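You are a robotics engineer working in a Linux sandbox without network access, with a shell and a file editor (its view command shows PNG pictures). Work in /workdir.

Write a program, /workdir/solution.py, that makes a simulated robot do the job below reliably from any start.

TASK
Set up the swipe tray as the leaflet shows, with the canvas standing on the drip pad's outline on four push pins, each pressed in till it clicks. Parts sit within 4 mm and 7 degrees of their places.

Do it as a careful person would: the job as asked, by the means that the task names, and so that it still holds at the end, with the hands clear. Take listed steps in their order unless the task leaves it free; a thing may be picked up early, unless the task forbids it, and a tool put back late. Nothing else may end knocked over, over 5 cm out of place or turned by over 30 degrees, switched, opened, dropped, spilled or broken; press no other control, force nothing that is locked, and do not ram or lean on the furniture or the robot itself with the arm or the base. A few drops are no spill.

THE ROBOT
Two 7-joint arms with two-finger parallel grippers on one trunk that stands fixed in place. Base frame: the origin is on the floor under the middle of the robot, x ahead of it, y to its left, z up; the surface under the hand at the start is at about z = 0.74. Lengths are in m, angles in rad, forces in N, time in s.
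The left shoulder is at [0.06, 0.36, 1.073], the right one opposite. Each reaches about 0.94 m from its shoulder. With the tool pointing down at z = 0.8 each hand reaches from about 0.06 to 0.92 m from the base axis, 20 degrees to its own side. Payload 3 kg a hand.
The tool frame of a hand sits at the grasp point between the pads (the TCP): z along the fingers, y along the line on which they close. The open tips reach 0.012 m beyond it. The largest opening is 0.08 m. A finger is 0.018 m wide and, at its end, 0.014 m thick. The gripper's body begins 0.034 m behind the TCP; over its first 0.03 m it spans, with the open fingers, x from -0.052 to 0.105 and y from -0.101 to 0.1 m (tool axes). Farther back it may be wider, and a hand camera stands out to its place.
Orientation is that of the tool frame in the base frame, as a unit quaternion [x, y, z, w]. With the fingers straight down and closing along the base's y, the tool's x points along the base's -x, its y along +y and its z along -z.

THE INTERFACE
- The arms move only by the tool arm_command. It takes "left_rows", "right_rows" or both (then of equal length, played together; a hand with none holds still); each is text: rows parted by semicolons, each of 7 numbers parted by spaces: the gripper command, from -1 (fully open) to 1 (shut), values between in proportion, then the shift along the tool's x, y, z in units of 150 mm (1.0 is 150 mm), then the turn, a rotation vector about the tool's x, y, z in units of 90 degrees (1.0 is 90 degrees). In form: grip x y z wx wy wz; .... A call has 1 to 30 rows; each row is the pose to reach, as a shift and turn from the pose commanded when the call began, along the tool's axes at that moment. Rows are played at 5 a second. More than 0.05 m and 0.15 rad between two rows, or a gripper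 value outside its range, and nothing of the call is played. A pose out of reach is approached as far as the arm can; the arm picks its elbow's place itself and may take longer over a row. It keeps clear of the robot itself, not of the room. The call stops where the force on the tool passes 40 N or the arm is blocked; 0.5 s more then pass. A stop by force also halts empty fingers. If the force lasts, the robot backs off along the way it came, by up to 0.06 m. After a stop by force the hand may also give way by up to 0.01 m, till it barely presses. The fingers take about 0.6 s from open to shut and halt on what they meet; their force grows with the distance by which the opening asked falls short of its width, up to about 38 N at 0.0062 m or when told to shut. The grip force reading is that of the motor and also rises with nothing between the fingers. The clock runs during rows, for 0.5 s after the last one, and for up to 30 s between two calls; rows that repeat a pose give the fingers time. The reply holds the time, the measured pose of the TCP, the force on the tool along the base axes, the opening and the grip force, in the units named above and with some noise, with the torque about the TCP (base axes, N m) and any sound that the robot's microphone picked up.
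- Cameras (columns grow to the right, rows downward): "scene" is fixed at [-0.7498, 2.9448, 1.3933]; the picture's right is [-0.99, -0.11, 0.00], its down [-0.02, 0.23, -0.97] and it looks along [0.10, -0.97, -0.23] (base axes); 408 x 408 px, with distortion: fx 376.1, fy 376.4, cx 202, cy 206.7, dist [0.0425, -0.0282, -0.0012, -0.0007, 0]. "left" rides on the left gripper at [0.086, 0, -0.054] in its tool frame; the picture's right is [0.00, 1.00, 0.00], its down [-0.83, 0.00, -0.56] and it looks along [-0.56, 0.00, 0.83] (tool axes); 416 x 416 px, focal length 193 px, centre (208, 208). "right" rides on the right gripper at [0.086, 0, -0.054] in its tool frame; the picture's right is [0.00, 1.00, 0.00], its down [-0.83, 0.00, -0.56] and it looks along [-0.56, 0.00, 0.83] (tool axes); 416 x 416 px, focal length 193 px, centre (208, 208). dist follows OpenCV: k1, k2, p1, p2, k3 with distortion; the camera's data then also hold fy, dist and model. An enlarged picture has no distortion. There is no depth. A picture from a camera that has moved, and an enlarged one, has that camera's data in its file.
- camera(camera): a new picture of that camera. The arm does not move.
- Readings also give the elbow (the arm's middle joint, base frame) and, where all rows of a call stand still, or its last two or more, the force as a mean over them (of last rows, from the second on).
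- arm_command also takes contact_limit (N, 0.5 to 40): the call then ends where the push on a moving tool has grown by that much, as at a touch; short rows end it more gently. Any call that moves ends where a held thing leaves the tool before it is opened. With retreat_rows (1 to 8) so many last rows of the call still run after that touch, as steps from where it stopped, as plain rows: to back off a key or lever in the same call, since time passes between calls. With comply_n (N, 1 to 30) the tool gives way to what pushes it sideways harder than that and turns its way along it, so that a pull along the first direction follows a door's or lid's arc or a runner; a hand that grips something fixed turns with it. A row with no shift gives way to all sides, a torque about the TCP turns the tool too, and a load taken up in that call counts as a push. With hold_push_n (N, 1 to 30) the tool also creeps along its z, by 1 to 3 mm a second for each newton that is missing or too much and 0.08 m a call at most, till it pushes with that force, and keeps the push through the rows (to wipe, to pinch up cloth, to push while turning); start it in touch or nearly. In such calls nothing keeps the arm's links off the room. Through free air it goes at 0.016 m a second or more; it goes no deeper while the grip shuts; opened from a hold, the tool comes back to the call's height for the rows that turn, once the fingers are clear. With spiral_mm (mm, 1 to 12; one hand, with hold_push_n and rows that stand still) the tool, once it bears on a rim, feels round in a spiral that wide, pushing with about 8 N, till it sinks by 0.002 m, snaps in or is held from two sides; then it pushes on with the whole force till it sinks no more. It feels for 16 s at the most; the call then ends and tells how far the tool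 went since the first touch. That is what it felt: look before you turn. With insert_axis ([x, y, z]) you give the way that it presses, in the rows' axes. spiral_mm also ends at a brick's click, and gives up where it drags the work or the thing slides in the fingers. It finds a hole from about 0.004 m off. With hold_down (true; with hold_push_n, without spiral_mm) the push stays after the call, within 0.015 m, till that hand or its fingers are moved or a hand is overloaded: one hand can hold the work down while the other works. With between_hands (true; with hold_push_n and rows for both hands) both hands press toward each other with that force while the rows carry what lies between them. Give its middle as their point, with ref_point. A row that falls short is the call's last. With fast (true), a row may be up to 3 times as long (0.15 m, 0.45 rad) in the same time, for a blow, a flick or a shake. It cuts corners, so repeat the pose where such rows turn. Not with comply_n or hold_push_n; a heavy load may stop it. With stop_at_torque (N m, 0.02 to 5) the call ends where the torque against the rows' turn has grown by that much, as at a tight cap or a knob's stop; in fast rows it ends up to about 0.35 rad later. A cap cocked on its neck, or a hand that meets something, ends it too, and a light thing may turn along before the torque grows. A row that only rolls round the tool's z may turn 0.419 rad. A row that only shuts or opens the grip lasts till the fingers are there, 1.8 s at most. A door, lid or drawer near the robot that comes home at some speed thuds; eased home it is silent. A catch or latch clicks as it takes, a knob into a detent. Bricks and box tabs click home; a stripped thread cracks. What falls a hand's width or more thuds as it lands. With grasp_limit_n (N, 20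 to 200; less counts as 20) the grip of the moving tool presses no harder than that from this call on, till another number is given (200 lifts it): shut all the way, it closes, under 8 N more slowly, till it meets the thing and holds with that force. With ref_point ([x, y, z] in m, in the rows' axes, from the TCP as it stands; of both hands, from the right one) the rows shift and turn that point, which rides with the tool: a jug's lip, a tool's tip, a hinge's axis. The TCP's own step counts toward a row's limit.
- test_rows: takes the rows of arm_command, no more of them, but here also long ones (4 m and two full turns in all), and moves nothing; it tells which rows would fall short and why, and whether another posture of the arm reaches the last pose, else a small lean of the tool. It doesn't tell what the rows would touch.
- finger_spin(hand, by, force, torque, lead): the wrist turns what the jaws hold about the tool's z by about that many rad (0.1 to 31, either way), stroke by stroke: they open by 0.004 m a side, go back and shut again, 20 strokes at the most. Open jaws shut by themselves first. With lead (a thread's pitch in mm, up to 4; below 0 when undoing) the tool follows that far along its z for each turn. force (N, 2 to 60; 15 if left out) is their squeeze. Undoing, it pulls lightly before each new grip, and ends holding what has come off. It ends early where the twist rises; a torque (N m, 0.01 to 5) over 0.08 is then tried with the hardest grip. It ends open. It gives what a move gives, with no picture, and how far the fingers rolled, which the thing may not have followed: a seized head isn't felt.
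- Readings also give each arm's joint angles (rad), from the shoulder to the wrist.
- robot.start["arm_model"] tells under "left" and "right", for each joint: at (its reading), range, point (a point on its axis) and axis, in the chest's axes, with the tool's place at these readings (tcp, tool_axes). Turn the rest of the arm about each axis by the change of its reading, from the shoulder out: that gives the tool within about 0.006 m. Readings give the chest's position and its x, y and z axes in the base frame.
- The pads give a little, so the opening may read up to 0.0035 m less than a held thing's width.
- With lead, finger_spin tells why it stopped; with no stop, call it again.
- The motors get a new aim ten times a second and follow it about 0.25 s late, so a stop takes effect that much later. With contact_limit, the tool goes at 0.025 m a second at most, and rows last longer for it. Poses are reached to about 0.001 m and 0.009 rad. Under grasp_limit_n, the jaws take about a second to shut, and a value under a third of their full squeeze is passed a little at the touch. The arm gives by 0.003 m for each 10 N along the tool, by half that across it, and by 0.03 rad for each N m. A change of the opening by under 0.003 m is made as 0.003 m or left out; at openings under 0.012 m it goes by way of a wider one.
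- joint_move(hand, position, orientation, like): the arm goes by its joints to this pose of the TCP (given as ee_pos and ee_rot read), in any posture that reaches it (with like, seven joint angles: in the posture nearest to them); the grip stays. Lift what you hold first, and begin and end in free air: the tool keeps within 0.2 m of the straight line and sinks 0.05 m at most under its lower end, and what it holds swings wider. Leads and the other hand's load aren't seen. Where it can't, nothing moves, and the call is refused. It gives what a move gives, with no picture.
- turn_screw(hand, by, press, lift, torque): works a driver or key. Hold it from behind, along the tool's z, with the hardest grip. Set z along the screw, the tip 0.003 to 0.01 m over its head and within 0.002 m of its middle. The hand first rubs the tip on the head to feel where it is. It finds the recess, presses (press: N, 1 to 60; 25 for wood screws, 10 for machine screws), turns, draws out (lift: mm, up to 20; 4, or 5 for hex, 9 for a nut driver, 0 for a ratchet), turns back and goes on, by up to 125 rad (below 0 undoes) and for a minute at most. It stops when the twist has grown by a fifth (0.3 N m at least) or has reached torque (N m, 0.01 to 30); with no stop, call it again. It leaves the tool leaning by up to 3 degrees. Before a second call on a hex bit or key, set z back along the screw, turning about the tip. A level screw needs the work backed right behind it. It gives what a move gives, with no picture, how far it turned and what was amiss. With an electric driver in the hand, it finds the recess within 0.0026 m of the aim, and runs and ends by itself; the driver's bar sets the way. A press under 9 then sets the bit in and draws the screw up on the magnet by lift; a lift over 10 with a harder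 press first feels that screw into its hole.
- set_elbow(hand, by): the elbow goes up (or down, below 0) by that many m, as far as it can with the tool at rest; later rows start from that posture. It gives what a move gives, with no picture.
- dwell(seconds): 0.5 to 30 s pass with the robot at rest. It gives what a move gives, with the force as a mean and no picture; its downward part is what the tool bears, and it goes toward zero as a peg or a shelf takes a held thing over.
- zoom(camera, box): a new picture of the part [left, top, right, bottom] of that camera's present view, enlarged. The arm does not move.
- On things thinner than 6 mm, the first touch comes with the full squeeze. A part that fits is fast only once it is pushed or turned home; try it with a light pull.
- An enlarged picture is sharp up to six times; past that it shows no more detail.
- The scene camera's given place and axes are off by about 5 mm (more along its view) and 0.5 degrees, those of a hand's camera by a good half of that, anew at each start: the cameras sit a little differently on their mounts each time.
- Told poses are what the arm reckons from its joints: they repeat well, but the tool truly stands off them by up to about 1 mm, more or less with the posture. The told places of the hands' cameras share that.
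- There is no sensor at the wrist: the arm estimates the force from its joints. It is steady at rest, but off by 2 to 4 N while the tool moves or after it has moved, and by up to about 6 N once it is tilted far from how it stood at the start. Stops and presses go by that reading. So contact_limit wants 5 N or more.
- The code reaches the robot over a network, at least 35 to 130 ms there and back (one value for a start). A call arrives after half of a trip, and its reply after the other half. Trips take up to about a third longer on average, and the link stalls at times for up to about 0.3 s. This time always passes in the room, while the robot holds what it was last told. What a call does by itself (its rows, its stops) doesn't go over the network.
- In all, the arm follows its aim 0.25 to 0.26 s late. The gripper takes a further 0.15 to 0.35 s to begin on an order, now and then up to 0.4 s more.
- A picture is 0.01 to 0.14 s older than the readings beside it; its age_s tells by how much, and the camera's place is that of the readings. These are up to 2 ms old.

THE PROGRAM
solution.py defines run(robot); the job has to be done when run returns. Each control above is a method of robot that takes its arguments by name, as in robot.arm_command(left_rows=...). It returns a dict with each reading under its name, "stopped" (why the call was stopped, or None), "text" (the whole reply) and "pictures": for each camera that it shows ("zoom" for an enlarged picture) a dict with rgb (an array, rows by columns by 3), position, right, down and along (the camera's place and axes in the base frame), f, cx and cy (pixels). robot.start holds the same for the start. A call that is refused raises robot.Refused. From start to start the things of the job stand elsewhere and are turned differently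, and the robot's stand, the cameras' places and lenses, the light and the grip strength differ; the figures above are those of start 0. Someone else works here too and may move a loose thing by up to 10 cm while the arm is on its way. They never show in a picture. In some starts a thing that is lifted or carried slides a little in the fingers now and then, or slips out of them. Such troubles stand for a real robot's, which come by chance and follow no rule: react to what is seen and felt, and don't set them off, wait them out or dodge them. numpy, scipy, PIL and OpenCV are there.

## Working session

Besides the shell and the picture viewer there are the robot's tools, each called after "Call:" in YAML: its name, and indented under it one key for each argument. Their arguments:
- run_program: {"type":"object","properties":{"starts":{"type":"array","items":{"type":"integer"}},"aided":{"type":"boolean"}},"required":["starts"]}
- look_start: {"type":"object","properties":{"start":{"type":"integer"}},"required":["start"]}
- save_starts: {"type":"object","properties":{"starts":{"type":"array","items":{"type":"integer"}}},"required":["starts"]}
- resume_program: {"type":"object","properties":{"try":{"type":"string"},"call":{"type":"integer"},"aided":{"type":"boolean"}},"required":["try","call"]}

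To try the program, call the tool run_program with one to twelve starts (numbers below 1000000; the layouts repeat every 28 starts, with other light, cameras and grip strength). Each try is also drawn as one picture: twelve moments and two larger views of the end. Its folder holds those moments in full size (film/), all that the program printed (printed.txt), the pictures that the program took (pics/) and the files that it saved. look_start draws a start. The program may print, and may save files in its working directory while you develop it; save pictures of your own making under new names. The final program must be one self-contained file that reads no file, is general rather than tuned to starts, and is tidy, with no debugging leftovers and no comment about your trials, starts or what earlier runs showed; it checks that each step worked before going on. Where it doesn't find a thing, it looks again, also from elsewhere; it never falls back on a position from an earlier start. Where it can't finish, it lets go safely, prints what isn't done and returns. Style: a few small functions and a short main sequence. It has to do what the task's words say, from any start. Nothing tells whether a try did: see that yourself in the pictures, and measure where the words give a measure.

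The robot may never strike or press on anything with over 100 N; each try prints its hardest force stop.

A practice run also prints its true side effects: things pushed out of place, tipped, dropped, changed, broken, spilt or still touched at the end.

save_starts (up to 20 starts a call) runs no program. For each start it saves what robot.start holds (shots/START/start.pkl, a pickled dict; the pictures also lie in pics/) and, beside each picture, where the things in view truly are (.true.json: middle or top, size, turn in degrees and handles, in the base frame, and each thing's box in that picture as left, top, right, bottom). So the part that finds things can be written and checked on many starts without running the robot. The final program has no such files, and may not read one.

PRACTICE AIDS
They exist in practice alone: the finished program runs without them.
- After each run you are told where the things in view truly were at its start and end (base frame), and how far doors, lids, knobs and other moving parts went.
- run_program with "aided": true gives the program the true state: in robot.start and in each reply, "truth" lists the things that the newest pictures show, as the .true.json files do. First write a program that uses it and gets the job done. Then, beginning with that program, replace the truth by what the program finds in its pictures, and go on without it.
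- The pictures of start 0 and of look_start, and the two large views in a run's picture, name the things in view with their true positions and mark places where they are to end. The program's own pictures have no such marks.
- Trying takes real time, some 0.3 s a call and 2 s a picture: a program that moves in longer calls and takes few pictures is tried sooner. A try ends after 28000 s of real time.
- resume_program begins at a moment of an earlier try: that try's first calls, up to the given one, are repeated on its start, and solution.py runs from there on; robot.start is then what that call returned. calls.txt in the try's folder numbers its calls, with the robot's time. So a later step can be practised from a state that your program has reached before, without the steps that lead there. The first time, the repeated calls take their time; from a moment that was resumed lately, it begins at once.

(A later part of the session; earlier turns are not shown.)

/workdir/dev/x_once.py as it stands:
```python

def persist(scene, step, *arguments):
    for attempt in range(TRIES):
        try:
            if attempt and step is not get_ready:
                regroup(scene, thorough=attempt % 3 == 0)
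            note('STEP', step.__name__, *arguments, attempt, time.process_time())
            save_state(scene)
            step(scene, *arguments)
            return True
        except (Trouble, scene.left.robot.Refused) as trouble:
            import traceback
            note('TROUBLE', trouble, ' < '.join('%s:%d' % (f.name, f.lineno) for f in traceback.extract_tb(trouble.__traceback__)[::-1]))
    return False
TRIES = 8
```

```bash
cd /workdir; wc -l dev/p[0-9]*.py dev/dbg.py dev/x_once.py; cat dev/p1_core.py dev/p7_handle.py
```

```text
   101 dev/p1_core.py
   127 dev/p2_shapes.py
   301 dev/p3_sight.py
   277 dev/p4_arm.py
    60 dev/p4b_ground.py
   193 dev/p5_things.py
   303 dev/p6_scene.py
   446 dev/p7_handle.py
   264 dev/p8_steps.py
    42 dev/p9_main.py
    70 dev/dbg.py
    15 dev/x_once.py
  2199 total
"""Set up the swipe tray: pins into the canvas, canvas onto the pad, pots, card and stylus."""
import contextlib
import functools
import itertools
import math

import cv2
import numpy as np
from scipy import ndimage, optimize, spatial
from scipy.spatial.transform import Rotation

X, Y, Z = np.eye(3)
DOWN = np.diag([-1.0, 1.0, -1.0])


# ---------------------------------------------------------------- geometry

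class Trouble(Exception):
    """A step went otherwise than planned."""


class OutOfReach(Trouble):
    """An arm cannot get to where it was sent."""


def unit(v):
    v = np.asarray(v, float)
    return v / np.maximum(np.linalg.norm(v, axis=-1, keepdims=True), 1e-12)


def turn(axis, degrees):
    return Rotation.from_rotvec(unit(axis) * np.radians(degrees)).as_matrix()


def angle(a, b):
    return np.degrees(np.arccos(np.clip(unit(a) @ unit(b), -1, 1)))


def pose(position=(0, 0, 0), axes=np.eye(3)):
    matrix = np.eye(4)
    matrix[:3, :3], matrix[:3, 3] = axes, position
    return matrix


def twist(values):
    """The pose given by a shift and a rotation vector."""
    return pose(values[:3], Rotation.from_rotvec(values[3:6]).as_matrix())


def untwist(frame):
    return np.r_[frame[:3, 3], Rotation.from_matrix(frame[:3, :3]).as_rotvec()]


def inverse(frame):
    return pose(-frame[:3, :3].T @ frame[:3, 3], frame[:3, :3].T)


def apply(frame, points):
    return np.asarray(points, float) @ frame[:3, :3].T + frame[:3, 3]


def shifted(frame, shift):
    return pose(frame[:3, 3] + shift, frame[:3, :3])


def heading(frame):
    return np.degrees(np.arctan2(frame[1, 0], frame[0, 0]))


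def apart(first, second, metres, degrees):
    """Whether two frames differ by more than that."""
    off = untwist(inverse(first) @ second)
    return np.linalg.norm(off[:3]) > metres or np.degrees(np.linalg.norm(off[3:])) > degrees


def midway(first, second):
    return first @ twist(untwist(inverse(first) @ second) / 2)


def between(start, end, step=0.04, degrees=7.5):
    """Poses along the straight way from start (left out) to end."""
    way = untwist(inverse(start) @ end)
    count = max(np.linalg.norm(way[:3]) / step, np.degrees(np.linalg.norm(way[3:])) / degrees, 1)
    return [start @ twist(way * part) for part in np.linspace(0, 1, int(np.ceil(count)) + 1)[1:]]


def mm(*values):
    return np.array(values, float) / 1000


def aligning(source, target):
    """The least rotation that takes one direction to another."""
    return Rotation.align_vectors([target], [source])[0].as_matrix()


def grid(*ranges):
    return np.stack(np.meshgrid(*ranges, indexing="ij"), -1).reshape(-1, len(ranges))


def spaced(low, high, step):
    return np.linspace(low, high, int(np.ceil((high - low) / step - 1e-6)) + 1)


# ---------------------------------------------------------------- looking closely

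def squared(frame, across):
    """A round part's frame, spun so that its y axis lies as near as it can to across."""
    axis = frame[:3, 2]
    x = unit(np.cross(across if abs(axis @ across) < 0.9 else np.roll(across, 1), axis))
    return pose(frame[:3, 3], np.column_stack([x, np.cross(axis, x), axis]))


def close_views(scene, arms, point, radius, lean=28):
    """Two enlarged pictures of a place from different sides."""
    ground = scene.ground()
    options = grid(radius + np.array([0.14, 0.22]), range(-150, 181, 30), lean + np.array([-13, 0, 12]))
    for arm in arms:
        goals = np.array([arm.aimed(point, *option) for option in options])
        eyes = (goals @ arm.camera)[:, :3, 3]
        free = ground.clears(carried(goals, np.concatenate(hand_points(0.08))), 16, 0.02)
        hidden = ~ground.clears(np.linspace(point, eyes, 40, axis=1)[:, 8:], 2, 0)
        postures, costs = arm.postures(goals, ground)
        costs = np.where(free, costs + 8 * options[:, 0] + np.abs(options[:, 2] - lean) / 40 + 20 * hidden, np.inf)
        costs += np.random.default_rng(len(scene.empty)).random(len(costs)) * min(0.3 * len(scene.empty), 1.5)
        sights = unit(eyes - point)
        pairs = costs[:, None] + costs + 40 * np.maximum(sights @ sights.T - 0.75, 0)
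        if np.isfinite(pairs.min()):
            views = []
            for k in np.unravel_index(pairs.argmin(), pairs.shape):
                arm.travel(goals[k], postures[k], scene.use(arm))
                views.append(arm.zoom(point, radius))
            return views
    raise Trouble("there is no place to look from")


def wrong_side(frame, views):
    """Whether wood shows on the upper side of a canvas at this frame though that is its face, or the reverse."""
    bars = apply(frame, rectangle((-86.5, 86.5), (-61, 61), 8.5 * np.sign(frame[2, 2]))[0])
    return (np.nanmedian([wooden(view.colours(bars)) for view in views]) > 0.6) != (frame[2, 2] > 0)


def either_side(thing, views):
    """The frames at which to look for a part; the pinned canvas may also lie the other side up."""
    if thing.name != "canvas" or len(thing.model.tilts) == 1:
        return [thing.frame]
    sides = thing.frame, thing.frame @ pose(mm(0, 0, 23), turn(X, 180))
    return sorted(sides, key=lambda side: (wrong_side(side, views), -side[2, 2]))


def mistaken(scene, thing, frame, views):
    """Whether a fit is sunk into other things, or is a canvas's wrong side, another pot, or a pin in the canvas."""
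    shell = apply(frame, thing.model.shell)
    floor = views[0].screen.height(shell)
    if thing.name == "canvas":
        return wrong_side(frame, views) or shell[:, 2].min() < floor.min() - 0.006
    if thing.name in POTS:
        colours = min((view.colours(apply(frame, cube(4, 2) + 0.015 * Z)) for view in views), key=np.nanmean)
        tints = {name: np.nanmean(pot.tint(colours)) for name, pot in POTS.items()}
        return max(tints.values()) > 2 * tints[thing.name] + 0.1 or np.mean(shell[:, 2] < floor - 0.008) > 0.2
    return thing.name == "pin" and near(frame, scene.feet())


def flat_guesses(thing):
    """Frames from which to look for a part that rests on a flat."""
    if thing.model.radius < 0.04:
        return [pose(thing.place, attitude[:3, :3]) for attitude in (thing.frame, np.eye(4), *thing.model.attitudes)]
    return turned(thing.frame, grid((0, 180), (0, -3, 3, -6, 6, -9, 9, -12, 12)).sum(1))


def leaning_guesses(model, frame, views, step):
    """The likeliest frames for a part that leans, a few steps (mm) from a frame."""
    spins = grid(range(-4, 5), range(-4, 5), range(-2, 3)) * 0.002 * step / model.radius
    frames = [nudged(frame, np.r_[0, 0, 0, spin]) for spin in spins]
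    return search(model, frames, cube(step, 3), views, 0.00085 * step)[:20]


def stylus_fit(frame, views):
    """A fit of the stylus, set lengthwise by its purple shaft, as its outline hardly tells how far it has slid."""
    axis, slides = apply(frame, mm(*range(-84, 85))[:, None] * Z), np.arange(-30, 31)
    tints = np.nansum([np.minimum(purple(view.colours(axis, 1)), 0.6) - 0.2 for view in views], 0)
    along = slides[np.argmax(np.convolve(tints, np.ones(109), "valid") - 0.1 * np.abs(slides))]
    return settle(STYLUS, frame @ pose(mm(0, 0, along)), views)


def pins_shown(scene, frame, views):
    """How much green shows where a canvas at this frame would have its pins."""
    return np.nansum([green(view.colours(apply(frame, mm(*hole, 28) + cube(3, 1))))
                      for hole in scene.pinned for view in views])


def measure(scene, thing, views):
    """Find a part in the views, on a seat that is near its supposed place or else round there; tells whether it was."""
    model = thing.model
    homes = [scene.board.frame @ home for home in (*model.perches, *model.seats)]
    fits = [settle(model, home, views) for home in homes if near(home, [thing.place])]
    frame, agreement = best_of([(thing.frame, 0), *fits])
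    if agreement < 0.45:
        frame, agreement = best_of([(frame, agreement), locate(model, flat_guesses(thing), cube(3, 5, 2), views)])
        if agreement < 0.52 or thing.name == "canvas" and angle(frame[:3, 2], Z) % 177 > 3:
            for step in (6, 2.5):
                guesses = leaning_guesses(model, thing.frame if step > 3 else frame, views, step)
                frame, agreement = best_of([(frame, agreement), locate(model, guesses, cube(step / 2, 5, 2), views)])
        if model is STYLUS:
            frame, agreement = best_of([(frame, agreement), stylus_fit(frame, views)])
        if model is CARD:
            rivals = [locate(model, [frame @ pose(axes=turn(X, by))], cube(3, 3), views) for by in (90, 180, 270)]
            frame, agreement = best_of([(frame, agreement), *rivals])
    note('inspect', thing.name, frame, agreement, frame[:3, 3] - thing.place, [round(float(a), 2) for f, a in fits], views=views, model=model, truth=(thing.name, frame, thing.frame))
    if agreement < 0.45 or mistaken(scene, thing, frame, views):
        return False
    if model.round:
        frame = squared(frame, unit(np.cross(Z, frame[:3, 2])) if angle(frame[:3, 2], Z) % 175 > 5 else Y)
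    elif thing.name == "canvas":
        frame = max(frame, frame @ pose(axes=turn(Z, 180)), key=lambda either: pins_shown(scene, either, views))
    thing.frame = frame
    return True


def inspect(scene, thing):
    """Measure a part, and the pins close to it, from near by."""
    radius, scene.focus = thing.model.radius, thing
    views = close_views(scene, scene.arms_for(thing), thing.place, radius + 0.035)
    for view in views:
        view.screen = scene.floor([other for other in scene.set if other is not thing])
    for thing.frame in either_side(thing, views):
        if measure(scene, thing, views):
            break
    else:
        scene.empty.append(thing.place)
        raise Trouble(f"the {thing.name} is not where it was")
    for other in scene.named("pin"):
        shown = not np.isnan([view.colours(other.place + cube(12, 1)) for view in views]).any()
        if shown and other is not thing and not scene.holder(other):
            measure(scene, other, views)
    return views


def confirm(model, frame, view, least=0.33):
    """Make sure by one picture that something has not been moved; gives the shift by which it shows off."""
    found, agreement = refit(model, frame, view, (3, 2, 1.5) + FINE)
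    note('confirm', found, agreement, found[:3, 3] - frame[:3, 3], views=[view], model=model)
    if agreement < least or np.linalg.norm(found[:3, 3] - frame[:3, 3]) > 0.004:
        raise Trouble("something has been moved")
    return found[:3, 3] - frame[:3, 3]


def swung_fits(arm, views):
    """Fits of the held part that allow for its having slid and swung in the fingers."""
    slides = mm(*grid(range(-21, 22, 3), (-3, 0, 3), range(-12, 19, 3))) @ arm.tool[:3, :3].T
    for roll in (0, -8, 8):
        spins = np.r_[grid((roll,), (0, -4, 4, *range(-48, 49, 8)), (0,)), grid((roll,), (0,), range(-40, 41, 8))]
        frames = [arm.tool @ twist(np.r_[0, 0, 0, np.radians(spin)]) @ arm.hold for spin in spins]
        yield locate(arm.held.model, frames, slides, views, STIFF / 30)


def weigh_up(arm, views):
    """Check how the part lies in the fingers, in these views and the hand's own; tells whether it has slid."""
    thing, model, old = arm.held, arm.held.model, arm.held.frame
    views = [arm.zoom(thing.place, model.radius + 0.012), *views]
    frame, agreement = fit(model, old, views, FINE if len(views) == 1 else COARSE[2:] + FINE, STIFF)
    if agreement < 0.5:
        frame, agreement = best_of([(frame, agreement), fit(model, old, views, COARSE + FINE, STIFF / 8)])
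    first = agreement
    if agreement < 0.5 and (len(views) > 1 or model.radius < 0.04):
        frame, agreement = best_of([(frame, agreement + 0.12), *swung_fits(arm, views)])
    if model is STYLUS:
        frame, agreement = best_of([(frame, agreement - 0.03), stylus_fit(frame, views)])
    note('in hand', thing.name, inverse(arm.tool) @ frame, first, agreement, apply(inverse(arm.tool), frame[:3, 3]) - arm.hold[:3, 3], angle(old[:3, 2], frame[:3, 2]), arm.width, views=views, model=model, frame=frame, truth=(thing.name, frame, old))
    if agreement < 0.4:
        return False
    if model.round:
        old, frame = (squared(either, arm.tool[:3, 1]) for either in (old, frame))
    arm.take(thing, frame if apart(old, frame, 0.002, 0.12 / model.radius) else midway(old, frame))
    return apart(old, thing.frame, 0.005, 5)


# ---------------------------------------------------------------- picking and placing

HOVER = 0.055 * Z


def set_down(scene, arm, goal):
    """Lower the held part to its goal; where it meets a rim, try a little to each side."""
    tool = goal @ inverse(arm.hold)
    for aside in mm((0, 0, 0), (2.5, 0, 0), (-2.5, 0, 0), (0, 2.5, 0), (0, -2.5, 0)):
        arm.move(shifted(tool, aside + (arm.tool[2, 3] - tool[2, 3]) * Z))
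        arm.move(shifted(tool, aside), contact_limit=7)
        note('down', aside, arm.tool[:3, 3] - tool[:3, 3], arm.force / 1000)
        if arm.tool[2, 3] < tool[2, 3] + 0.0045:
            return
        arm.move(shifted(arm.tool, 0.006 * Z))
    raise Trouble(f"the {arm.held.name} has met something on its way down")


def lay_down(scene, arm, goal):
    """Lower the held part until it is at its goal or touches something."""
    arm.move(goal @ inverse(arm.hold), contact_limit=7)


class Seat:
    """Where a part may be put: its frames on a base, how far the hand may lean there, and how it goes in."""

    def __init__(self, base, model, frames, lean=70, put=set_down):
        self.base, self.lean, self.put = base, lean, put
        self.frames = (np.reshape(frames, (-1, 1, 4, 4)) @ model.spins).reshape(-1, 4, 4)

    @property
    def goals(self):
        return self.base.frame @ self.frames

    def bears(self, thing, metres=0.0055, degrees=6):
        """Whether the part sits here."""
        off = inverse(thing.frame) @ self.goals
        cosines = off[:, 2, 2] if thing.model.round else np.trace(off[:, :3, :3], axis1=1, axis2=2) / 2 - 0.5
        near = (np.linalg.norm(off[:, :2, 3], axis=1) < metres) & (np.abs(off[:, 2, 3]) < 0.003)
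        return np.any(near & (cosines > np.cos(np.radians(degrees))))


def leaning(tools):
    """How far each tool pose leans from straight down (degrees), and what that costs."""
    leans, rolls = np.degrees(np.arccos(np.clip(-tools[..., 2, 2], -1, 1))), np.abs(tools[..., 2, 1])
    return leans, np.where(rolls < 0.3, (leans / 40) ** 2 + 3 * rolls, np.inf)


def appraise(arm, ground, tools, widths, lean=70, efforts=0):
    """For tool poses round a part: the cost (endless where it won't do), the posture and the fingers' margin."""
    leans, costs = leaning(tools)
    costs = np.where(leans < lean, costs + efforts, np.inf)
    room, postures = np.zeros(len(tools), int), np.zeros((len(tools), 7))
    possible = np.isfinite(costs)
    room[possible] = ground.room(tools[possible], np.broadcast_to(widths, len(tools))[possible])
    costs = np.where(room > 0, costs + 3 / np.maximum(room, 1), np.inf)
    order = np.argsort(costs)[:np.isfinite(costs).sum()]
    total = np.full(len(tools), np.inf)
    for first in range(0, len(order), 100):
        batch = order[first:first + 100]
        if first and total.min() < costs[batch[0]] + 0.5:
            break
        postures[batch], strain = arm.postures(tools[batch], ground)
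        total[batch] = costs[batch] + strain
    return total, postures, room


def plan(scene, arm, thing, seat, allowed):
    """The cheapest allowed grasp that also lets the part be put on the seat: cost, pose, posture, width, margin."""
    model, goals, ground, others = thing.model, seat.goals, scene.ground(), scene.around(thing)
    leans, ahead = leaning(goals[::len(goals) // 300 * 2 + 1, None] @ model.grasps[allowed])
    ahead = np.where(leans < seat.lean, ahead, np.inf).min(0)
    which = np.tile(np.flatnonzero(allowed), len(model.spins))
    ahead = np.tile(ahead, len(model.spins))
    tools = (thing.frame @ model.spins[:, None] @ model.grasps[allowed]).reshape(-1, 4, 4)
    efforts = model.efforts[which] + ahead
    for tool in scene.spurned:
        efforts = efforts + 3 * (np.abs(tools - tool) * [1, 1, 1, 40] < 0.25).all((1, 2))
    best = (np.inf,)
    for _ in range(12):
        costs, postures, room = appraise(arm, ground, tools, model.widths[which], efforts=efforts)
        for k in np.argsort(costs)[:6]:
            if costs[k] + 0.5 >= best[0]:
                return best
            grasp, width = model.grasps[which[k]], model.widths[which[k]]
            cost = costs[k] - ahead[k] + appraise(arm, others, goals @ grasp, width, seat.lean)[0].min()
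            best = min(best, (cost, tools[k], postures[k], width, room[k]), key=lambda option: option[0])
            efforts[which == which[k]] = np.inf
    return best


def pick(scene, arm, thing, tool, posture, width, room):
    model = thing.model
    scene.spurned.append(tool)
    scene.touched = True
    arm.travel(shifted(tool, max(HOVER[2], model.radius) * Z), posture, scene.use(arm))
    arm.grip(opening_for(width, room))
    confirm(model, thing.frame, arm.zoom(thing.place, model.radius + 0.01))
    arm.reach(tool, max(0.003, model.radius / 15), contact_limit=10)
    arm.grip(0, grasp_limit_n=model.squeeze)
    note('gripped', arm.side, thing.name, arm.tool, inverse(arm.tool) @ thing.frame, width, arm.width, room)
    if not max(0.002, width - 0.014) < arm.width < width + 0.004:
        raise Trouble(f"the fingers missed the {thing.name}")
    arm.take(thing, thing.frame)
    if model.round and thing.tilt < 10:
        work_loose(arm, scene.around(thing))


def work_loose(arm, ground):
    """Lift an upright part a little; as long as it sticks, twist it to and fro, as far as there is room."""
    slack = min(arm.force[2], 2)
    for _ in range(10):
        arm.play([shifted(arm.tool, 0.004 * Z)] * 2)
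        note('lifted', arm.force / 1000, slack)
        if arm.force[2] > slack - 7:
            return
        for degrees in (30, 20, 10):
            tools = np.array([arm.held.frame @ pose(axes=turn(Z, by)) @ inverse(arm.hold)
                              for by in degrees * np.sin(np.linspace(0, 2 * np.pi, 25))])
            if ground.room(tools, np.full(len(tools), arm.width)).all():
                arm.play(tools)
                break
    arm.held = None
    raise Trouble("a part is stuck")


def freest_way(thing, ground):
    """The level shift that takes a part to the most open ground without running it into anything."""
    shifts = ring(1, 0, 16)[0][:, None] * mm(*range(0, 81, 5))[:, None]
    points = apply(thing.frame, thing.model.shell) + shifts[:, :, None]
    disc = np.concatenate([ring(radius, 0, 24)[0] for radius in (0.02, 0.05, 0.08, 0.11)])
    heights = ground.height(thing.place + disc + shifts[:, :, None], 8)
    overlap = np.maximum(ground.height(points) - points[..., 2], 0).mean(-1)
    costs = np.minimum(heights - ground.table, 0.06).mean(-1) + ground.height(points, 16).std(-1)
    costs += 20 * np.maximum.accumulate(overlap, 1) + np.maximum(ground.edge + 0.05 - points[..., 0].min(-1), 0)
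    costs += 0.02 * np.linalg.norm(shifts, axis=-1)
    return shifts[:, 3:].reshape(-1, 3)[costs[:, 3:].argmin()]


def drag(scene, thing, way):
    """Press the shut fingers on a part that cannot be got at from its sides, and draw it along a way."""
    others, ground = scene.around(thing), scene.ground()
    spots = thing.place + cube(4 + 20 * thing.model.radius, 14, 0)
    spots[:, 2] = ground.height(spots, 4)
    spots = spots[spots[:, 2] > others.height(spots, 4)]
    tools = np.array([turned(pose(spot + 0.012 * Z, DOWN), range(0, 360, 30)) for spot in spots]).reshape(-1, 4, 4)
    spots = tools[:, :3, 3]
    efforts = 60 * np.linalg.norm((spots - thing.place)[:, :2], axis=1) + 300 * (ground.height(spots, 8) - spots[:, 2] + 0.012)
    efforts += 10 * (others.room(pose(way / 2) @ tools, np.zeros(len(tools))) == 0)
    for arm in scene.arms_for(thing):
        costs, postures, _ = appraise(arm, others, tools, 0, efforts=efforts)
        if np.isfinite(costs).any():
            tool, scene.touched = tools[costs.argmin()], True
            arm.travel(shifted(tool, HOVER), postures[costs.argmin()], scene.use(arm))
            arm.grip(0, grasp_limit_n=200)
            arm.move(shifted(tool, -0.004 * Z), contact_limit=5)
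            note('drag', thing.name, thing.frame, tool, way, arm.tool, arm.force / 1000)
            arm.move(shifted(arm.tool, way), step=0.003, hold_push_n=6)
            note('dragged', arm.tool, arm.force / 1000)
            thing.frame = shifted(thing.frame, arm.tool[:3, 3] - tool[:3, 3])
            arm.reach(shifted(arm.tool, HOVER))
            return arm.grip(0.08)
    raise Trouble(f"the {thing.name} cannot be got at")


def deliver(scene, arm, seat):
    """Carry the held part to a seat, put it in and let go."""
    thing, doubted = arm.held, False
    for _ in range(5):
        ground = scene.use(arm)
        tools = seat.goals @ inverse(arm.hold)
        costs, postures, room = appraise(arm, ground, tools, arm.width + 0.002, seat.lean)
        best = costs.argmin()
        if not np.isfinite(costs[best]):
            raise Trouble(f"the {thing.name} cannot be put down as it is held")
        arm.carry(tools[best], postures[best], ground)
        views = oversee(scene, arm)
        if views is None and not doubted:
            follow_board(scene)
            doubted = True
        elif not weigh_up(arm, views or []):
            goal = squared(seat.goals[best], thing.frame[:3, 1]) if thing.model.round else seat.goals[best]
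            arm.move(arm.hovering(goal @ inverse(arm.hold), ground), contact_limit=9)
            note('over', goal, arm.tool, room[best])
            seat.put(scene, arm, goal)
            arm.held, scene.focus, scene.spurned = None, thing, scene.spurned[:-1]
            arm.grip(opening_for(arm.width + 0.002, room[best]))
            return arm.reach(shifted(arm.tool, HOVER))
    raise Trouble(f"the {thing.name} does not keep still")


def rests(scene, thing, tilt, seat=None):
    """Free places for a part at a tilt, away from the table's edge; given a seat, those best for lifting it on."""
    model, ground = thing.model, scene.around(thing)
    spots = [*[(x, y, BOARD_TOP) for x in (-55, 0, 55, 110) for y in (-355, -300, -245, 245, 300, 355)],
             *[(x, y, 0) for x in (-40, 40) for y in (-60, 0, 60)]]
    disc = np.concatenate([ring(part * (model.radius + 0.012), 0.002, 40)[0] for part in (0, 0.3, 0.6, 1)])
    spots = [spot for spot in spots if ground.clears(scene.at(*spot) + disc, 8, 0)]
    spots = sorted(spots, key=lambda spot: np.linalg.norm(scene.at(*spot) - thing.place) + 0.1 * (spot[0] < -50))
    frames = np.array([shifted(frame, mm(*spot)) for spot in spots[:5 if tilt else None]
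                       for frame in model.resting(tilt, 30)]).reshape(-1, 4, 4)
    if seat and len(frames):
        grasps, width = model.pitched(50 if abs(tilt - 90) < 40 else 0)

        def cost(arm, goals):
            return appraise(arm, ground, (goals[:, None] @ grasps).reshape(-1, 4, 4), width)[0].min()

        arm = min(scene.arms_for(thing), key=lambda arm: cost(arm, seat.goals))
        costs = np.array([cost(arm, scene.board.frame @ frame @ model.spins) for frame in frames])
        frames = frames[costs < costs.min() + 0.7]
    return Seat(scene.board, model, frames, put=lay_down)


def routes(scene, thing, seat=None):
    """The seat, then the rests by way of which a part can get there, each with the grasps that it allows."""
    model = thing.model
    if seat:
        yield seat, model.firm
    if thing.name != "canvas":
        if len(model.tilts) > 1:
            yield rests(scene, thing, model.tilts[0], seat), model.firm
        else:
            yield Seat(scene.board, model, turned(model.perches[0], (0, 180))), model.firm
        lying = min(model.tilts, key=lambda tilt: abs(tilt - 90))
        for tilt, onward in ((lying, seat), (lying, None), (lying + 20, None), (lying - 20, None)):
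            yield rests(scene, thing, tilt, onward), np.full(len(model.firm), True)
        for tilt in (angle(scene.holder(thing).hold[:3, 2], -Z), 0) if scene.holder(thing) else ():
            yield rests(scene, thing, tilt), None


def lay_off(scene, arm, seat=None):
    """Put the held part on the seat, or else on the best rest that its hold allows."""
    ground = scene.ground()
    for goal, _ in routes(scene, arm.held, seat):
        if np.isfinite(appraise(arm, ground, goal.goals @ inverse(arm.hold), arm.width + 0.002, goal.lean)[0]).any():
            return deliver(scene, arm, goal)
    raise Trouble(f"the {arm.held.name} cannot be put down as it is held")


def advance(scene, thing, seat, toll):
    """Move a part once: to its seat, or else to a rest on the way. Each detour costs the toll."""
    if not scene.holder(thing):
        best = (np.inf,)
        for rank, (goal, allowed) in enumerate(routes(scene, thing, seat)):
            for extra, arm in enumerate(scene.arms_for(thing)):
                if len(goal.frames) and rank * toll + extra + 3 < best[0]:
                    cost, *grasp = plan(scene, arm, thing, goal, allowed)
                    note('plan', thing.name, rank, arm.side, cost)
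                    best = min(best, (cost + rank * toll + extra, arm, grasp, rank), key=lambda option: option[0])
            if best[0] < (rank + 1) * toll + 3:
                break
        if not np.isfinite(best[0]):
            scene.awkward.append(thing.place)
            if len(scene.awkward) < 16 and all(near(other.frame, scene.awkward) for other in scene.named(thing.name)):
                return drag(scene, thing, freest_way(thing, scene.around(thing)))
            raise Trouble(f"the {thing.name} cannot be gripped where it lies")
        pick(scene, best[1], thing, *best[2])
    lay_off(scene, scene.holder(thing), seat)


def install(scene, thing, seat, **tolerance):
    """Move a part until it is seen to sit on its seat."""
    for moves in range(1, 7):
        if not scene.holder(thing):
            inspect(scene, thing)
            if seat.bears(thing, **tolerance):
                return
        advance(scene, thing, seat, 4 * moves)
        if thing not in scene.loose + scene.set:
            return
    raise Trouble(f"the {thing.name} does not come to sit")
```

```bash
cd /workdir; cat dev/p4_arm.py; sed -n 275,345p runs/039_start154/log.txt | cut -c1-260
```

```text
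# ---------------------------------------------------------------- the arms

HIGH_POSTURE = np.array([0, 0, 0, 1.9, 0, 1.2, 0])


class Chain:
    """The kinematics of one arm, for many postures at once."""

    def __init__(self, model, chest):
        self.zero = np.array(model["at"])
        self.low, self.high = np.array(model["range"]).T
        self.low[3] = 0.55
        self.points = np.array(model["point"]) + chest
        self.axes = unit(model["axis"])
        axes = Rotation.from_matrix(np.array(model["tool_axes"]).T).as_matrix()
        self.tool = pose(np.array(model["tcp"]) + chest, axes)

    def forward(self, postures):
        """The tool's poses, and a point on each joint's axis with that axis."""
        frame = np.tile(np.eye(4), (len(postures), 1, 1))
        points, axes = [], []
        for point, axis, by in zip(self.points, self.axes, (postures - self.zero).T):
            points.append(frame[:, :3, :3] @ point + frame[:, :3, 3])
            axes.append(frame[:, :3, :3] @ axis)
            cross = np.cross(np.eye(3), axis)
            joint = np.tile(np.eye(4), (len(postures), 1, 1))
            joint[:, :3, :3] += np.sin(by)[:, None, None] * cross + (1 - np.cos(by))[:, None, None] * (cross @ cross)
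            joint[:, :3, 3] = point - joint[:, :3, :3] @ point
            frame = frame @ joint
        return frame @ self.tool, np.stack(points, 1), np.stack(axes, 1)

    def solve(self, goals, seeds, steps=40):
        """Postures for the goal poses, found from the seeds, and whether each reaches its goal."""
        postures = np.array(seeds, float)
        middle, half = (self.low + self.high) / 2, (self.high - self.low) / 2
        for left in range(steps, -1, -1):
            tools, points, axes = self.forward(postures)
            spin = Rotation.from_matrix(goals[..., :3, :3] @ tools[:, :3, :3].transpose(0, 2, 1)).as_rotvec()
            error = np.concatenate([goals[..., :3, 3] - tools[:, :3, 3], 0.3 * spin], 1)
            if not left:
                return postures, np.linalg.norm(error, axis=1) < 0.001
            jacobian = np.concatenate([np.cross(axes, tools[:, None, :3, 3] - points), 0.3 * axes], 2)
            ease = -0.25 * ((postures - middle) / half) ** 7 * (left > 3)
            error -= np.einsum("nji,nj->ni", jacobian, ease)
            weights = np.linalg.solve(jacobian.transpose(0, 2, 1) @ jacobian + 2e-4 * np.eye(6), error[..., None])
            change = (jacobian @ weights)[..., 0] + ease
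            change /= np.maximum(1, np.abs(change).max(1, keepdims=True) / 0.35)
            postures = np.clip(postures + change, self.low + 0.08, self.high - 0.08)


class Arm:
    """One arm with its gripper and camera, moved in base coordinates."""

    def __init__(self, robot, side):
        self.robot, self.side, self.sign = robot, side, 1 if side == "left" else -1
        self.chain = Chain(robot.start["arm_model"][side], np.array(robot.start["chest position"]))
        self.mount, self.balance = np.eye(4), 1
        self.opening = 0.08
        self.held = self.hold = self.dropped = None
        self.clicked, self.shunned = False, []
        self.read(robot.start)
        self.camera = inverse(self.tool) @ View(robot.start["pictures"][side], self.mount).told

    def read(self, reply):
        self.clicked |= "snap" in reply["text"] or "click" in reply["text"]
        axes = Rotation.from_quat(reply[self.side + "_ee_rot"]).as_matrix()
        self.tool = pose(reply[self.side + "_ee_pos"], axes)
        self.width = reply[self.side + "_grip_width"]
        self.force = np.array(reply[self.side + "_wrist_force"])
        self.posture = np.array(reply[self.side + "_joint angles"])
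        if self.held:
            self.held.frame = self.tool @ self.hold
            if self.width < 0.002 or "left the tool" in reply["text"]:
                note('SLIP', self.held.name, self.held.frame, self.tool)
                self.dropped, self.held = self.held, None
                raise Trouble(f"the {self.dropped.name} has slipped out")
        return reply["stopped"]

    def rows(self, poses, openings=None):
        openings = [self.opening] * len(poses) if openings is None else openings
        scale = np.repeat([0.15, np.pi / 2], 3)
        rows = [[1 - opening / 0.04, *(untwist(inverse(self.tool) @ frame) / scale)]
                for frame, opening in zip(poses, openings)]
        return "; ".join(" ".join(f"{value:.5f}" for value in row) for row in rows)

    def play(self, poses, openings=None, **options):
        """Run through the poses; tells why the arm was stopped, if it was."""
        openings = [self.opening] * len(poses) if openings is None else openings
        for first in range(0, len(poses), 30):
            part = slice(first, first + 30)
            rows = self.rows(poses[part], openings[part])
            self.opening = openings[part][-1]
            stopped = self.read(self.robot.arm_command(**{self.side + "_rows": rows}, **options))
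            if stopped:
                return stopped
        return None

    def move(self, goal, step=0.04, **options):
        return self.play(between(self.tool, goal, step), **options)

    def grip(self, opening, **options):
        self.play([self.tool], [opening], **options)
        return self.width

    def take(self, thing, frame):
        """Note that a thing rides in the fingers, now at that frame."""
        self.held, self.hold, thing.frame = thing, inverse(self.tool) @ frame, frame

    def joint_move(self, goal, posture):
        quaternion = Rotation.from_matrix(goal[:3, :3]).as_quat()
        return self.read(self.robot.joint_move(hand=self.side, position=goal[:3, 3].tolist(),
                                               orientation=quaternion.tolist(), like=posture.tolist()))

    def swing(self, goal, posture, halvings=2):
        """Go by the joints to a pose in that posture; a way that is refused is tried in halves.

        An arm that is blocked goes back, and shuns that posture from then on."""
        start = self.tool, self.posture
        try:
            stopped = self.joint_move(goal, posture)
        except self.robot.Refused:
            if not halvings:
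                return self.reach(goal, metres=0.02)
            half = (self.posture + posture) / 2
            self.swing(self.chain.forward(half[None])[0][0], half, halvings - 1)
            return self.swing(goal, posture, halvings - 1)
        if stopped:
            self.shunned.append(posture)
            self.joint_move(*start)
            raise Trouble(f"the {self.side} arm has met something")
        return None

    def zoom(self, point, radius):
        """An enlarged picture of a ball round a point."""
        local = apply(inverse(self.tool @ self.camera @ self.mount), point)
        depth = max(local[2], 0.02)
        half = int(np.clip(193 * radius * np.linalg.norm(local) / depth ** 2, 35, 208))
        u, v = np.clip(208 + 193 * local[:2] / depth, half, 416 - half).astype(int).tolist()
        reply = self.robot.zoom(camera=self.side, box=[u - half, v - half, u + half, v + half])
        view = View(reply["pictures"]["zoom"], self.mount, self.balance)
        view.hide_hand(self.tool, self.width)
        return view

    def aimed(self, point, distance, yaw, lean):
        """The tool's pose that sees a point clear of the fingers, the line of sight leaning by lean."""
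        axes = turn(Z, yaw) @ turn(Y, 17 - lean) @ DOWN
        sight = turn(Z, yaw) @ turn(Y, -lean) @ -Z
        return pose(point - distance * sight - axes @ self.camera[:3, 3], axes)

    def postures(self, goals, ground):
        """The easiest posture for each goal and its cost, which is endless where there is none."""
        seeds = np.array([self.posture] + [[0, 0, 0, 2, 0, 1, roll] for roll in (-2.6, -0.8, 1)])
        found, reached = self.chain.solve(np.repeat(goals, len(seeds), 0), np.tile(seeds, (len(goals), 1)))
        strain = (2 * found - self.chain.low - self.chain.high) / (self.chain.high - self.chain.low)
        costs = 2 * (strain ** 12).sum(1) + 0.3 * (found[:, [2, 4]] ** 2).sum(1) ** 0.5
        costs += 0.1 * np.linalg.norm(found - self.posture, axis=1)
        costs += sum(5 * (np.abs(found - posture)[:, :4].max(1) < 0.3) for posture in self.shunned)
        costs = np.where(reached & ground.clears(self.links(found), 8, 0.008), costs, np.inf).reshape(len(goals), -1)
        return found.reshape(len(goals), -1, 7)[np.arange(len(goals)), costs.argmin(1)], costs.min(1)

    def links(self, postures):
        """Points round the forearm, and round the elbow and the wrist, which are wider along their axes."""
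        _, joints, axes = self.chain.forward(postures)
        hubs = [(joints + side * axes)[:, [3, 5]] for side in (-0.06, 0.06)]
        centres = np.concatenate([np.linspace(joints[:, 3], joints[:, 4], 6, axis=1), *hubs], 1)
        ball = 0.07 * unit(grid(*[(-1, 0, 1)] * 3))
        return (centres[:, :, None] + ball).reshape(len(postures), -1, 3)

    def bulk(self):
        """Points all over the hand and what it holds."""
        load = apply(self.hold, self.held.model.shell) if self.held else np.zeros((0, 3))
        return np.concatenate([*hand_points(round(self.width, 2)), load])

    def go(self, goals, ground, efforts=0):
        """Travel to the handiest of the goals."""
        goals = np.array(goals)
        postures, costs = self.postures(goals, ground)
        costs = np.where(ground.clears(carried(goals, self.bulk()), 2, 0), costs + efforts, np.inf)
        if not np.isfinite(costs.min()):
            raise OutOfReach(f"the {self.side} arm does not reach that far")
        self.travel(goals[costs.argmin()], postures[costs.argmin()], ground)

    def crossing(self, ends, postures, ground):
        """The two ends of a way, raised until the arm can swing between them over all things; None if it cannot."""
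        ends, postures = np.array(ends), np.array(postures)
        for level in ends[:, 2, 3].min() + mm(0, 20, 45, 80, 130, 190, 260, 340):
            raised = np.array([shifted(end, max(level - end[2, 3], 0) * Z) for end in ends])
            found, reached = self.chain.solve(raised, postures)
            reached &= raised[:, 2, 3] > ends[:, 2, 3]
            ends[reached], postures[reached] = raised[reached], found[reached]
            way = np.linspace(*postures, 40)
            swept = np.concatenate([carried(self.chain.forward(way)[0], self.bulk()), self.links(way)], 1)
            if ground.clears(swept, 16, 0.016).all():
                return ends, postures[1]
        return None

    def travel(self, goal, posture, ground):
        """Go to the goal over the top of all things: up, across by the joints, and down."""
        for halts in ([], [HIGH_POSTURE]):
            postures = np.array([self.posture, *halts, posture])
            ends = [self.tool, *self.chain.forward(postures)[0][1:-1], goal]
            legs = [self.crossing(ends[k:k + 2], postures[k:k + 2], ground) for k in range(len(ends) - 1)]
            if all(legs):
                break
        else:
            raise OutOfReach(f"the {self.side} arm finds no free way")
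        for (start, end), posture in legs:
            self.reach(start, metres=0.02)
            self.swing(end, posture)
        self.reach(goal)

    def skimming(self, tools, ground):
        """The heights at which these poses let the hand and its load pass closely over all things."""
        points = carried(tools, self.bulk())
        return tools[:, 2, 3] + (ground.height(points, 8) - points[..., 2]).max(1) + 0.008 + self.held.model.radius / 10

    def hovering(self, tool, ground):
        return shifted(tool, (self.skimming(tool[None], ground)[0] - tool[2, 3]) * Z)

    def low_way(self, goal, posture, ground, via):
        """The harm that a fall could do on a low way by a via point, and the way's poses and rough postures."""
        corners = np.array([self.tool[:3, 3], via, goal[:3, 3]])
        marks = np.r_[0, np.cumsum(np.linalg.norm(np.diff(corners, axis=0), axis=1) + 1e-6)]
        spins = Rotation.from_matrix(self.chain.forward(np.linspace(self.posture, posture, 11))[0][:, :3, :3])
        count = int(max(marks[-1] / 0.01, 160 * (spins[:-1].inv() * spins[1:]).magnitude().max())) + 2
        postures = np.linspace(self.posture, posture, count)
        tools = self.chain.forward(postures)[0]
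        tools[0], tools[-1] = self.tool, goal
        tools[:, :3, 3] = np.transpose([np.interp(np.linspace(0, marks[-1], count), marks, along) for along in corners.T])
        ramps = 0.008 * np.maximum(np.abs(np.arange(count) - np.arange(count)[:, None]) - 1, 0)
        tools[:, 2, 3] = (self.skimming(tools, ground) - ramps).max(1)
        load = carried(tools @ self.hold, self.held.model.hull)
        falls = load[..., 2].min(1) - ground.height(load).mean(1)
        brink = np.exp(-np.maximum(load[..., 0].mean(1) - ground.edge, 0) / 0.06)
        return np.sum((falls + 0.01) ** 2 * (1 + 5 * brink)) + 0.01 * marks[-1], tools, postures

    def low_route(self, goal, posture, ground):
        """Poses along the least harmful low way that the arm can follow; none if there is no such way."""
        start, way = self.tool[:3, 3], goal[:3, 3] - self.tool[:3, 3]
        vias = [start + part * way + aside * unit(np.cross(way, Z))
                for part, aside in grid((0.2, 0.5, 0.8), mm(*range(-160, 161, 40)))]
        ways = sorted((self.low_way(goal, posture, ground, via) for via in vias), key=lambda found: found[0])
        for _, tools, postures in ways[:8]:
            postures, reached = self.chain.solve(tools, postures, steps=15)
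            if reached.all() and ground.clears(self.links(postures), 8, 0.008).all():
                return [tools[0], *tools[2:-1:2], tools[-1]]
        return []

    def carry(self, goal, posture, ground):
        """Take the load to just above its goal, low over the table and away from its edge, where a fall does least.

        Where it catches on something, it goes on higher up."""
        for rise in mm(0, 15, 30, 50):
            route = [shifted(halt, rise * Z) for halt in self.low_route(goal, posture, ground)]
            end = shifted(self.hovering(goal, ground), rise * Z)
            note('carry', len(route), rise, np.array([self.tool[2, 3], goal[2, 3], end[2, 3]]))
            if route and route[0][2, 3] > self.tool[2, 3]:
                self.reach(route.pop(0))
            rows = [row for pair in zip([self.tool, *route], [*route, end]) for row in between(*pair, degrees=8.4)]
            if not route or not self.play(rows, contact_limit=9):
                break
            note('SNAG', self.held.name, self.tool, self.force / 1000)
        else:
            raise Trouble(f"the {self.side} hand has met something on its way")
        if apart(self.tool, end, 0.01, 5):
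            note('carry by joints', self.tool, end)
            self.travel(end, posture, ground)

    def reach(self, goal, metres=0.003, **options):
        """Move straight to the goal, which has to be reached."""
        for _ in range(2):
            if apart(self.tool, goal, 0.002, 0.9) and self.move(goal, **options):
                break
        if apart(self.tool, goal, metres, 750 * metres):
            raise Trouble(f"the {self.side} hand was held up")
c488 board [426.7 114.3 752.8 | tilt 0.0 dir -52.2 yaw -0.1] 0.7674 0.7672 [-0.4, -0.7, -0.0] #93
c489 in hand navy pot [3.6 -0.2 19.5 | tilt 170.1 dir -179.2 yaw -0.2] 0.6626 0.6626 [0.0, 0.1, -0.1] 0.2217 0.0489  #94
c490 over [570.6 85.2 774.5 | tilt 0.0 dir -52.0 yaw 119.8] [570.1 85.3 820.1 | tilt 169.7 dir 119.9 yaw -60.2] 8 
c492 down [0.0, 0.0, 0.0] [-0.6, 0.1, 0.4] [-0.4, 1.1, 0.8] 
c499 inspect navy pot [570.1 85.5 774.7 | tilt 0.1 dir -124.4 yaw 0.1] 0.7239 [0.1, 0.1, -0.3] [0.72]  #95
c499 STEP put_in umber pot 0 107 
c505 inspect umber pot [305.2 -307.7 761.9 | tilt 0.1 dir -89.4 yaw 9.5] 0.7209 [-2.1, -0.1, -0.6] []  #96
c505 plan umber pot 0 right 2.913 
c509 confirm [305.4 -308.3 761.9 | tilt 0.1 dir -89.4 yaw -0.0] 0.7384 [0.2, -0.6, -0.0] #97
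c511 gripped right umber pot [305.7 -307.6 781.7 | tilt 170.2 dir 30.5 yaw -150.3] [3.8 0.1 19.4 | tilt 170.3 dir 179.8 yaw -150.0] 0.04999 0.0489 4 
c512 lifted [-2.3, -0.2, -1.3] 1.6 
c512 carry 0 0 [785.7, 794.3, 820.5] 
c512 carry by joints [305.7 -307.6 785.7 | tilt 170.2 dir 30.5 yaw -150.3] [571.0 25.6 820.5 | tilt 170.3 dir 60.0 yaw -120.3] 
c514    REFUSED joint_move it found no way there; nothing moved 
c515    REFUSED joint_move it found no way there; nothing moved 
c516    REFUSED joint_move it found no way there; nothing moved 
c518    REFUSED joint_move it found no way there; nothing moved 
c520    REFUSED joint_move it found no way there; nothing moved 
c521    REFUSED joint_move it found no way there; nothing moved 
c523    REFUSED joint_move it found no way there; nothing moved 
c525 TROUBLE the right hand was held up reach:806 < swing:654 < swing:657 < swing:657 < travel:740 < carry:798 < deliver:1713 < lay_off:1773 < advance:1795 < install:1805 < put_in:2019 < persist:2193 
c527 carry 0 0 [1117.4, 791.3, 802.7] 
c527 carry by joints [605.3 2.1 1117.4 | tilt 132.7 dir 40.5 yaw -106.3] [482.1 -239.6 802.7 | tilt 170.3 dir 150.0 yaw -30.3] 
c528    REFUSED joint_move it found no way there; nothing moved 
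c529    REFUSED joint_move it found no way there; nothing moved 
c531    REFUSED joint_move it found no way there; nothing moved 
c533    REFUSED joint_move it found no way there; nothing moved 
c534    REFUSED joint_move it found no way there; nothing moved 
c537    REFUSED joint_move it found no way there; nothing moved 
c538    REFUSED joint_move it found no way there; nothing moved 
c539    REFUSED joint_move it found no way there; nothing moved 
c541    REFUSED joint_move it found no way there; nothing moved 
c543 TROUBLE the right hand was held up reach:806 < swing:654 < swing:657 < swing:656 < travel:740 < go:712 < park:1158 < use:1162 < glance:1187 < spot_board:1206 < follow_board:1215 < regroup:2055 < persist:2190 
c546    REFUSED joint_move it found no way there; nothing moved 
c547    REFUSED joint_move it found no way there; nothing moved 
c548    REFUSED joint_move it found no way there; nothing moved 
c550    REFUSED joint_move it found no way there; nothing moved 
c552 TROUBLE the right hand was held up reach:806 < swing:654 < swing:657 < swing:656 < travel:740 < go:712 < park:1158 < use:1162 < glance:1187 < spot_board:1206 < follow_board:1215 < regroup:2055 < persist:2190 
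c555    REFUSED joint_move it found no way there; nothing moved 
c556    REFUSED joint_move it found no way there; nothing moved 
c557    REFUSED joint_move it found no way there; nothing moved 
c559    REFUSED joint_move it found no way there; nothing moved 
c561 TROUBLE the right hand was held up reach:806 < swing:654 < swing:657 < swing:656 < travel:740 < go:712 < park:1158 < use:1162 < glance:1187 < spot_board:1206 < follow_board:1215 < regroup:2055 < persist:2190 
c564    REFUSED joint_move it found no way there; nothing moved 
c565    REFUSED joint_move it found no way there; nothing moved 
c566    REFUSED joint_move it found no way there; nothing moved 
c568 TROUBLE the right hand was held up reach:806 < swing:654 < swing:656 < swing:656 < travel:740 < go:712 < park:1158 < use:1162 < glance:1187 < spot_board:1206 < follow_board:1215 < regroup:2055 < persist:2190 
c571    REFUSED joint_move it found no way there; nothing moved 
c572    REFUSED joint_move it found no way there; nothing moved 
c573    REFUSED joint_move it found no way there; nothing moved 
c575 TROUBLE the right hand was held up reach:806 < swing:654 < swing:656 < swing:656 < travel:740 < go:712 < park:1158 < use:1162 < glance:1187 < spot_board:1206 < follow_board:1215 < regroup:2055 < persist:2190 
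c578    REFUSED joint_move it found no way there; nothing moved 
c579    REFUSED joint_move it found no way there; nothing moved 
c580    REFUSED joint_move it found no way there; nothing moved 
c582 TROUBLE the right hand was held up reach:806 < swing:654 < swing:656 < swing:656 < travel:740 < go:712 < park:1158 < use:1162 < glance:1187 < spot_board:1206 < follow_board:1215 < regroup:2055 < persist:2190 
c585    REFUSED joint_move it found no way there; nothing moved 
c586    REFUSED joint_move it found no way there; nothing moved 
c587    REFUSED joint_move it found no way there; nothing moved 
c589 TROUBLE the right hand was held up reach:806 < swing:654 < swing:656 < swing:656 < travel:740 < go:712 < park:1158 < use:1162 < glance:1187 < spot_board:1206 < follow_board:1215 < regroup:2055 < persist:2190 
c590 WALL arm_command -0.02832 
c590     arm_command ['the right upper arm leant on something, up to 35 N', 'stopped in row 4 (right hand): the arm was blocked (upper arm on somet'] 
c591     arm_command ['the right upper arm leant on something, up to 34 N', 'heard: thud, thud'] 
c592     arm_command ['the right upper arm leant on something, up to 32 N'] 
```

```bash
cd /workdir; sed -n 495,600p runs/039_start154/calls.txt | cut -c1-330; cat runs/039_start154/printed.txt | tail
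```

```text
495 963.7 s joint_move
496 966.2 s joint_move
497 966.3 s zoom
498 969.8 s joint_move
499 969.8 s zoom
500 972.8 s joint_move
501 975.7 s joint_move
502 980.5 s joint_move
503 980.5 s zoom
504 983.5 s joint_move
505 983.6 s zoom
506 989.3 s joint_move
507 990.2 s arm_command
508 991.2 s arm_command
509 991.3 s zoom
510 994.1 s arm_command
511 995.4 s arm_command
512 996.5 s arm_command
513 998.2 s arm_command
514 1000.3 s arm_command
515 1001.8 s arm_command
516 1003.9 s arm_command
517 1005.2 s arm_command
518 1005.9 s arm_command
519 1007.0 s dwell
520 1008.1 s dwell
521 1011.5 s joint_move
522 1013.9 s arm_command
523 1015.5 s arm_command
524 1016.3 s arm_command
525 1018.6 s arm_command
526 1019.7 s arm_command
527 1020.5 s arm_command
528 1021.5 s dwell
529 1022.6 s dwell
530 1025.4 s arm_command
531 1026.4 s arm_command
532 1027.2 s arm_command
533 1028.3 s dwell
534 1029.4 s dwell
535 1031.9 s arm_command
536 1032.9 s arm_command
537 1033.7 s arm_command
538 1034.7 s dwell
539 1035.8 s dwell
540 1037.8 s arm_command
541 1038.6 s arm_command
542 1039.7 s dwell
543 1040.8 s dwell
544 1042.5 s arm_command
545 1043.3 s arm_command
546 1044.4 s dwell
547 1045.4 s dwell
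548 1047.1 s arm_command
549 1047.9 s arm_command
550 1048.9 s dwell
551 1050.0 s dwell
552 1051.7 s arm_command
553 1052.4 s arm_command
554 1058.3 s arm_command
555 1059.2 s arm_command
556 1060.2 s arm_command
Not done: setting the umber pot, setting the yellow pot, setting the card, setting the stylus.
```

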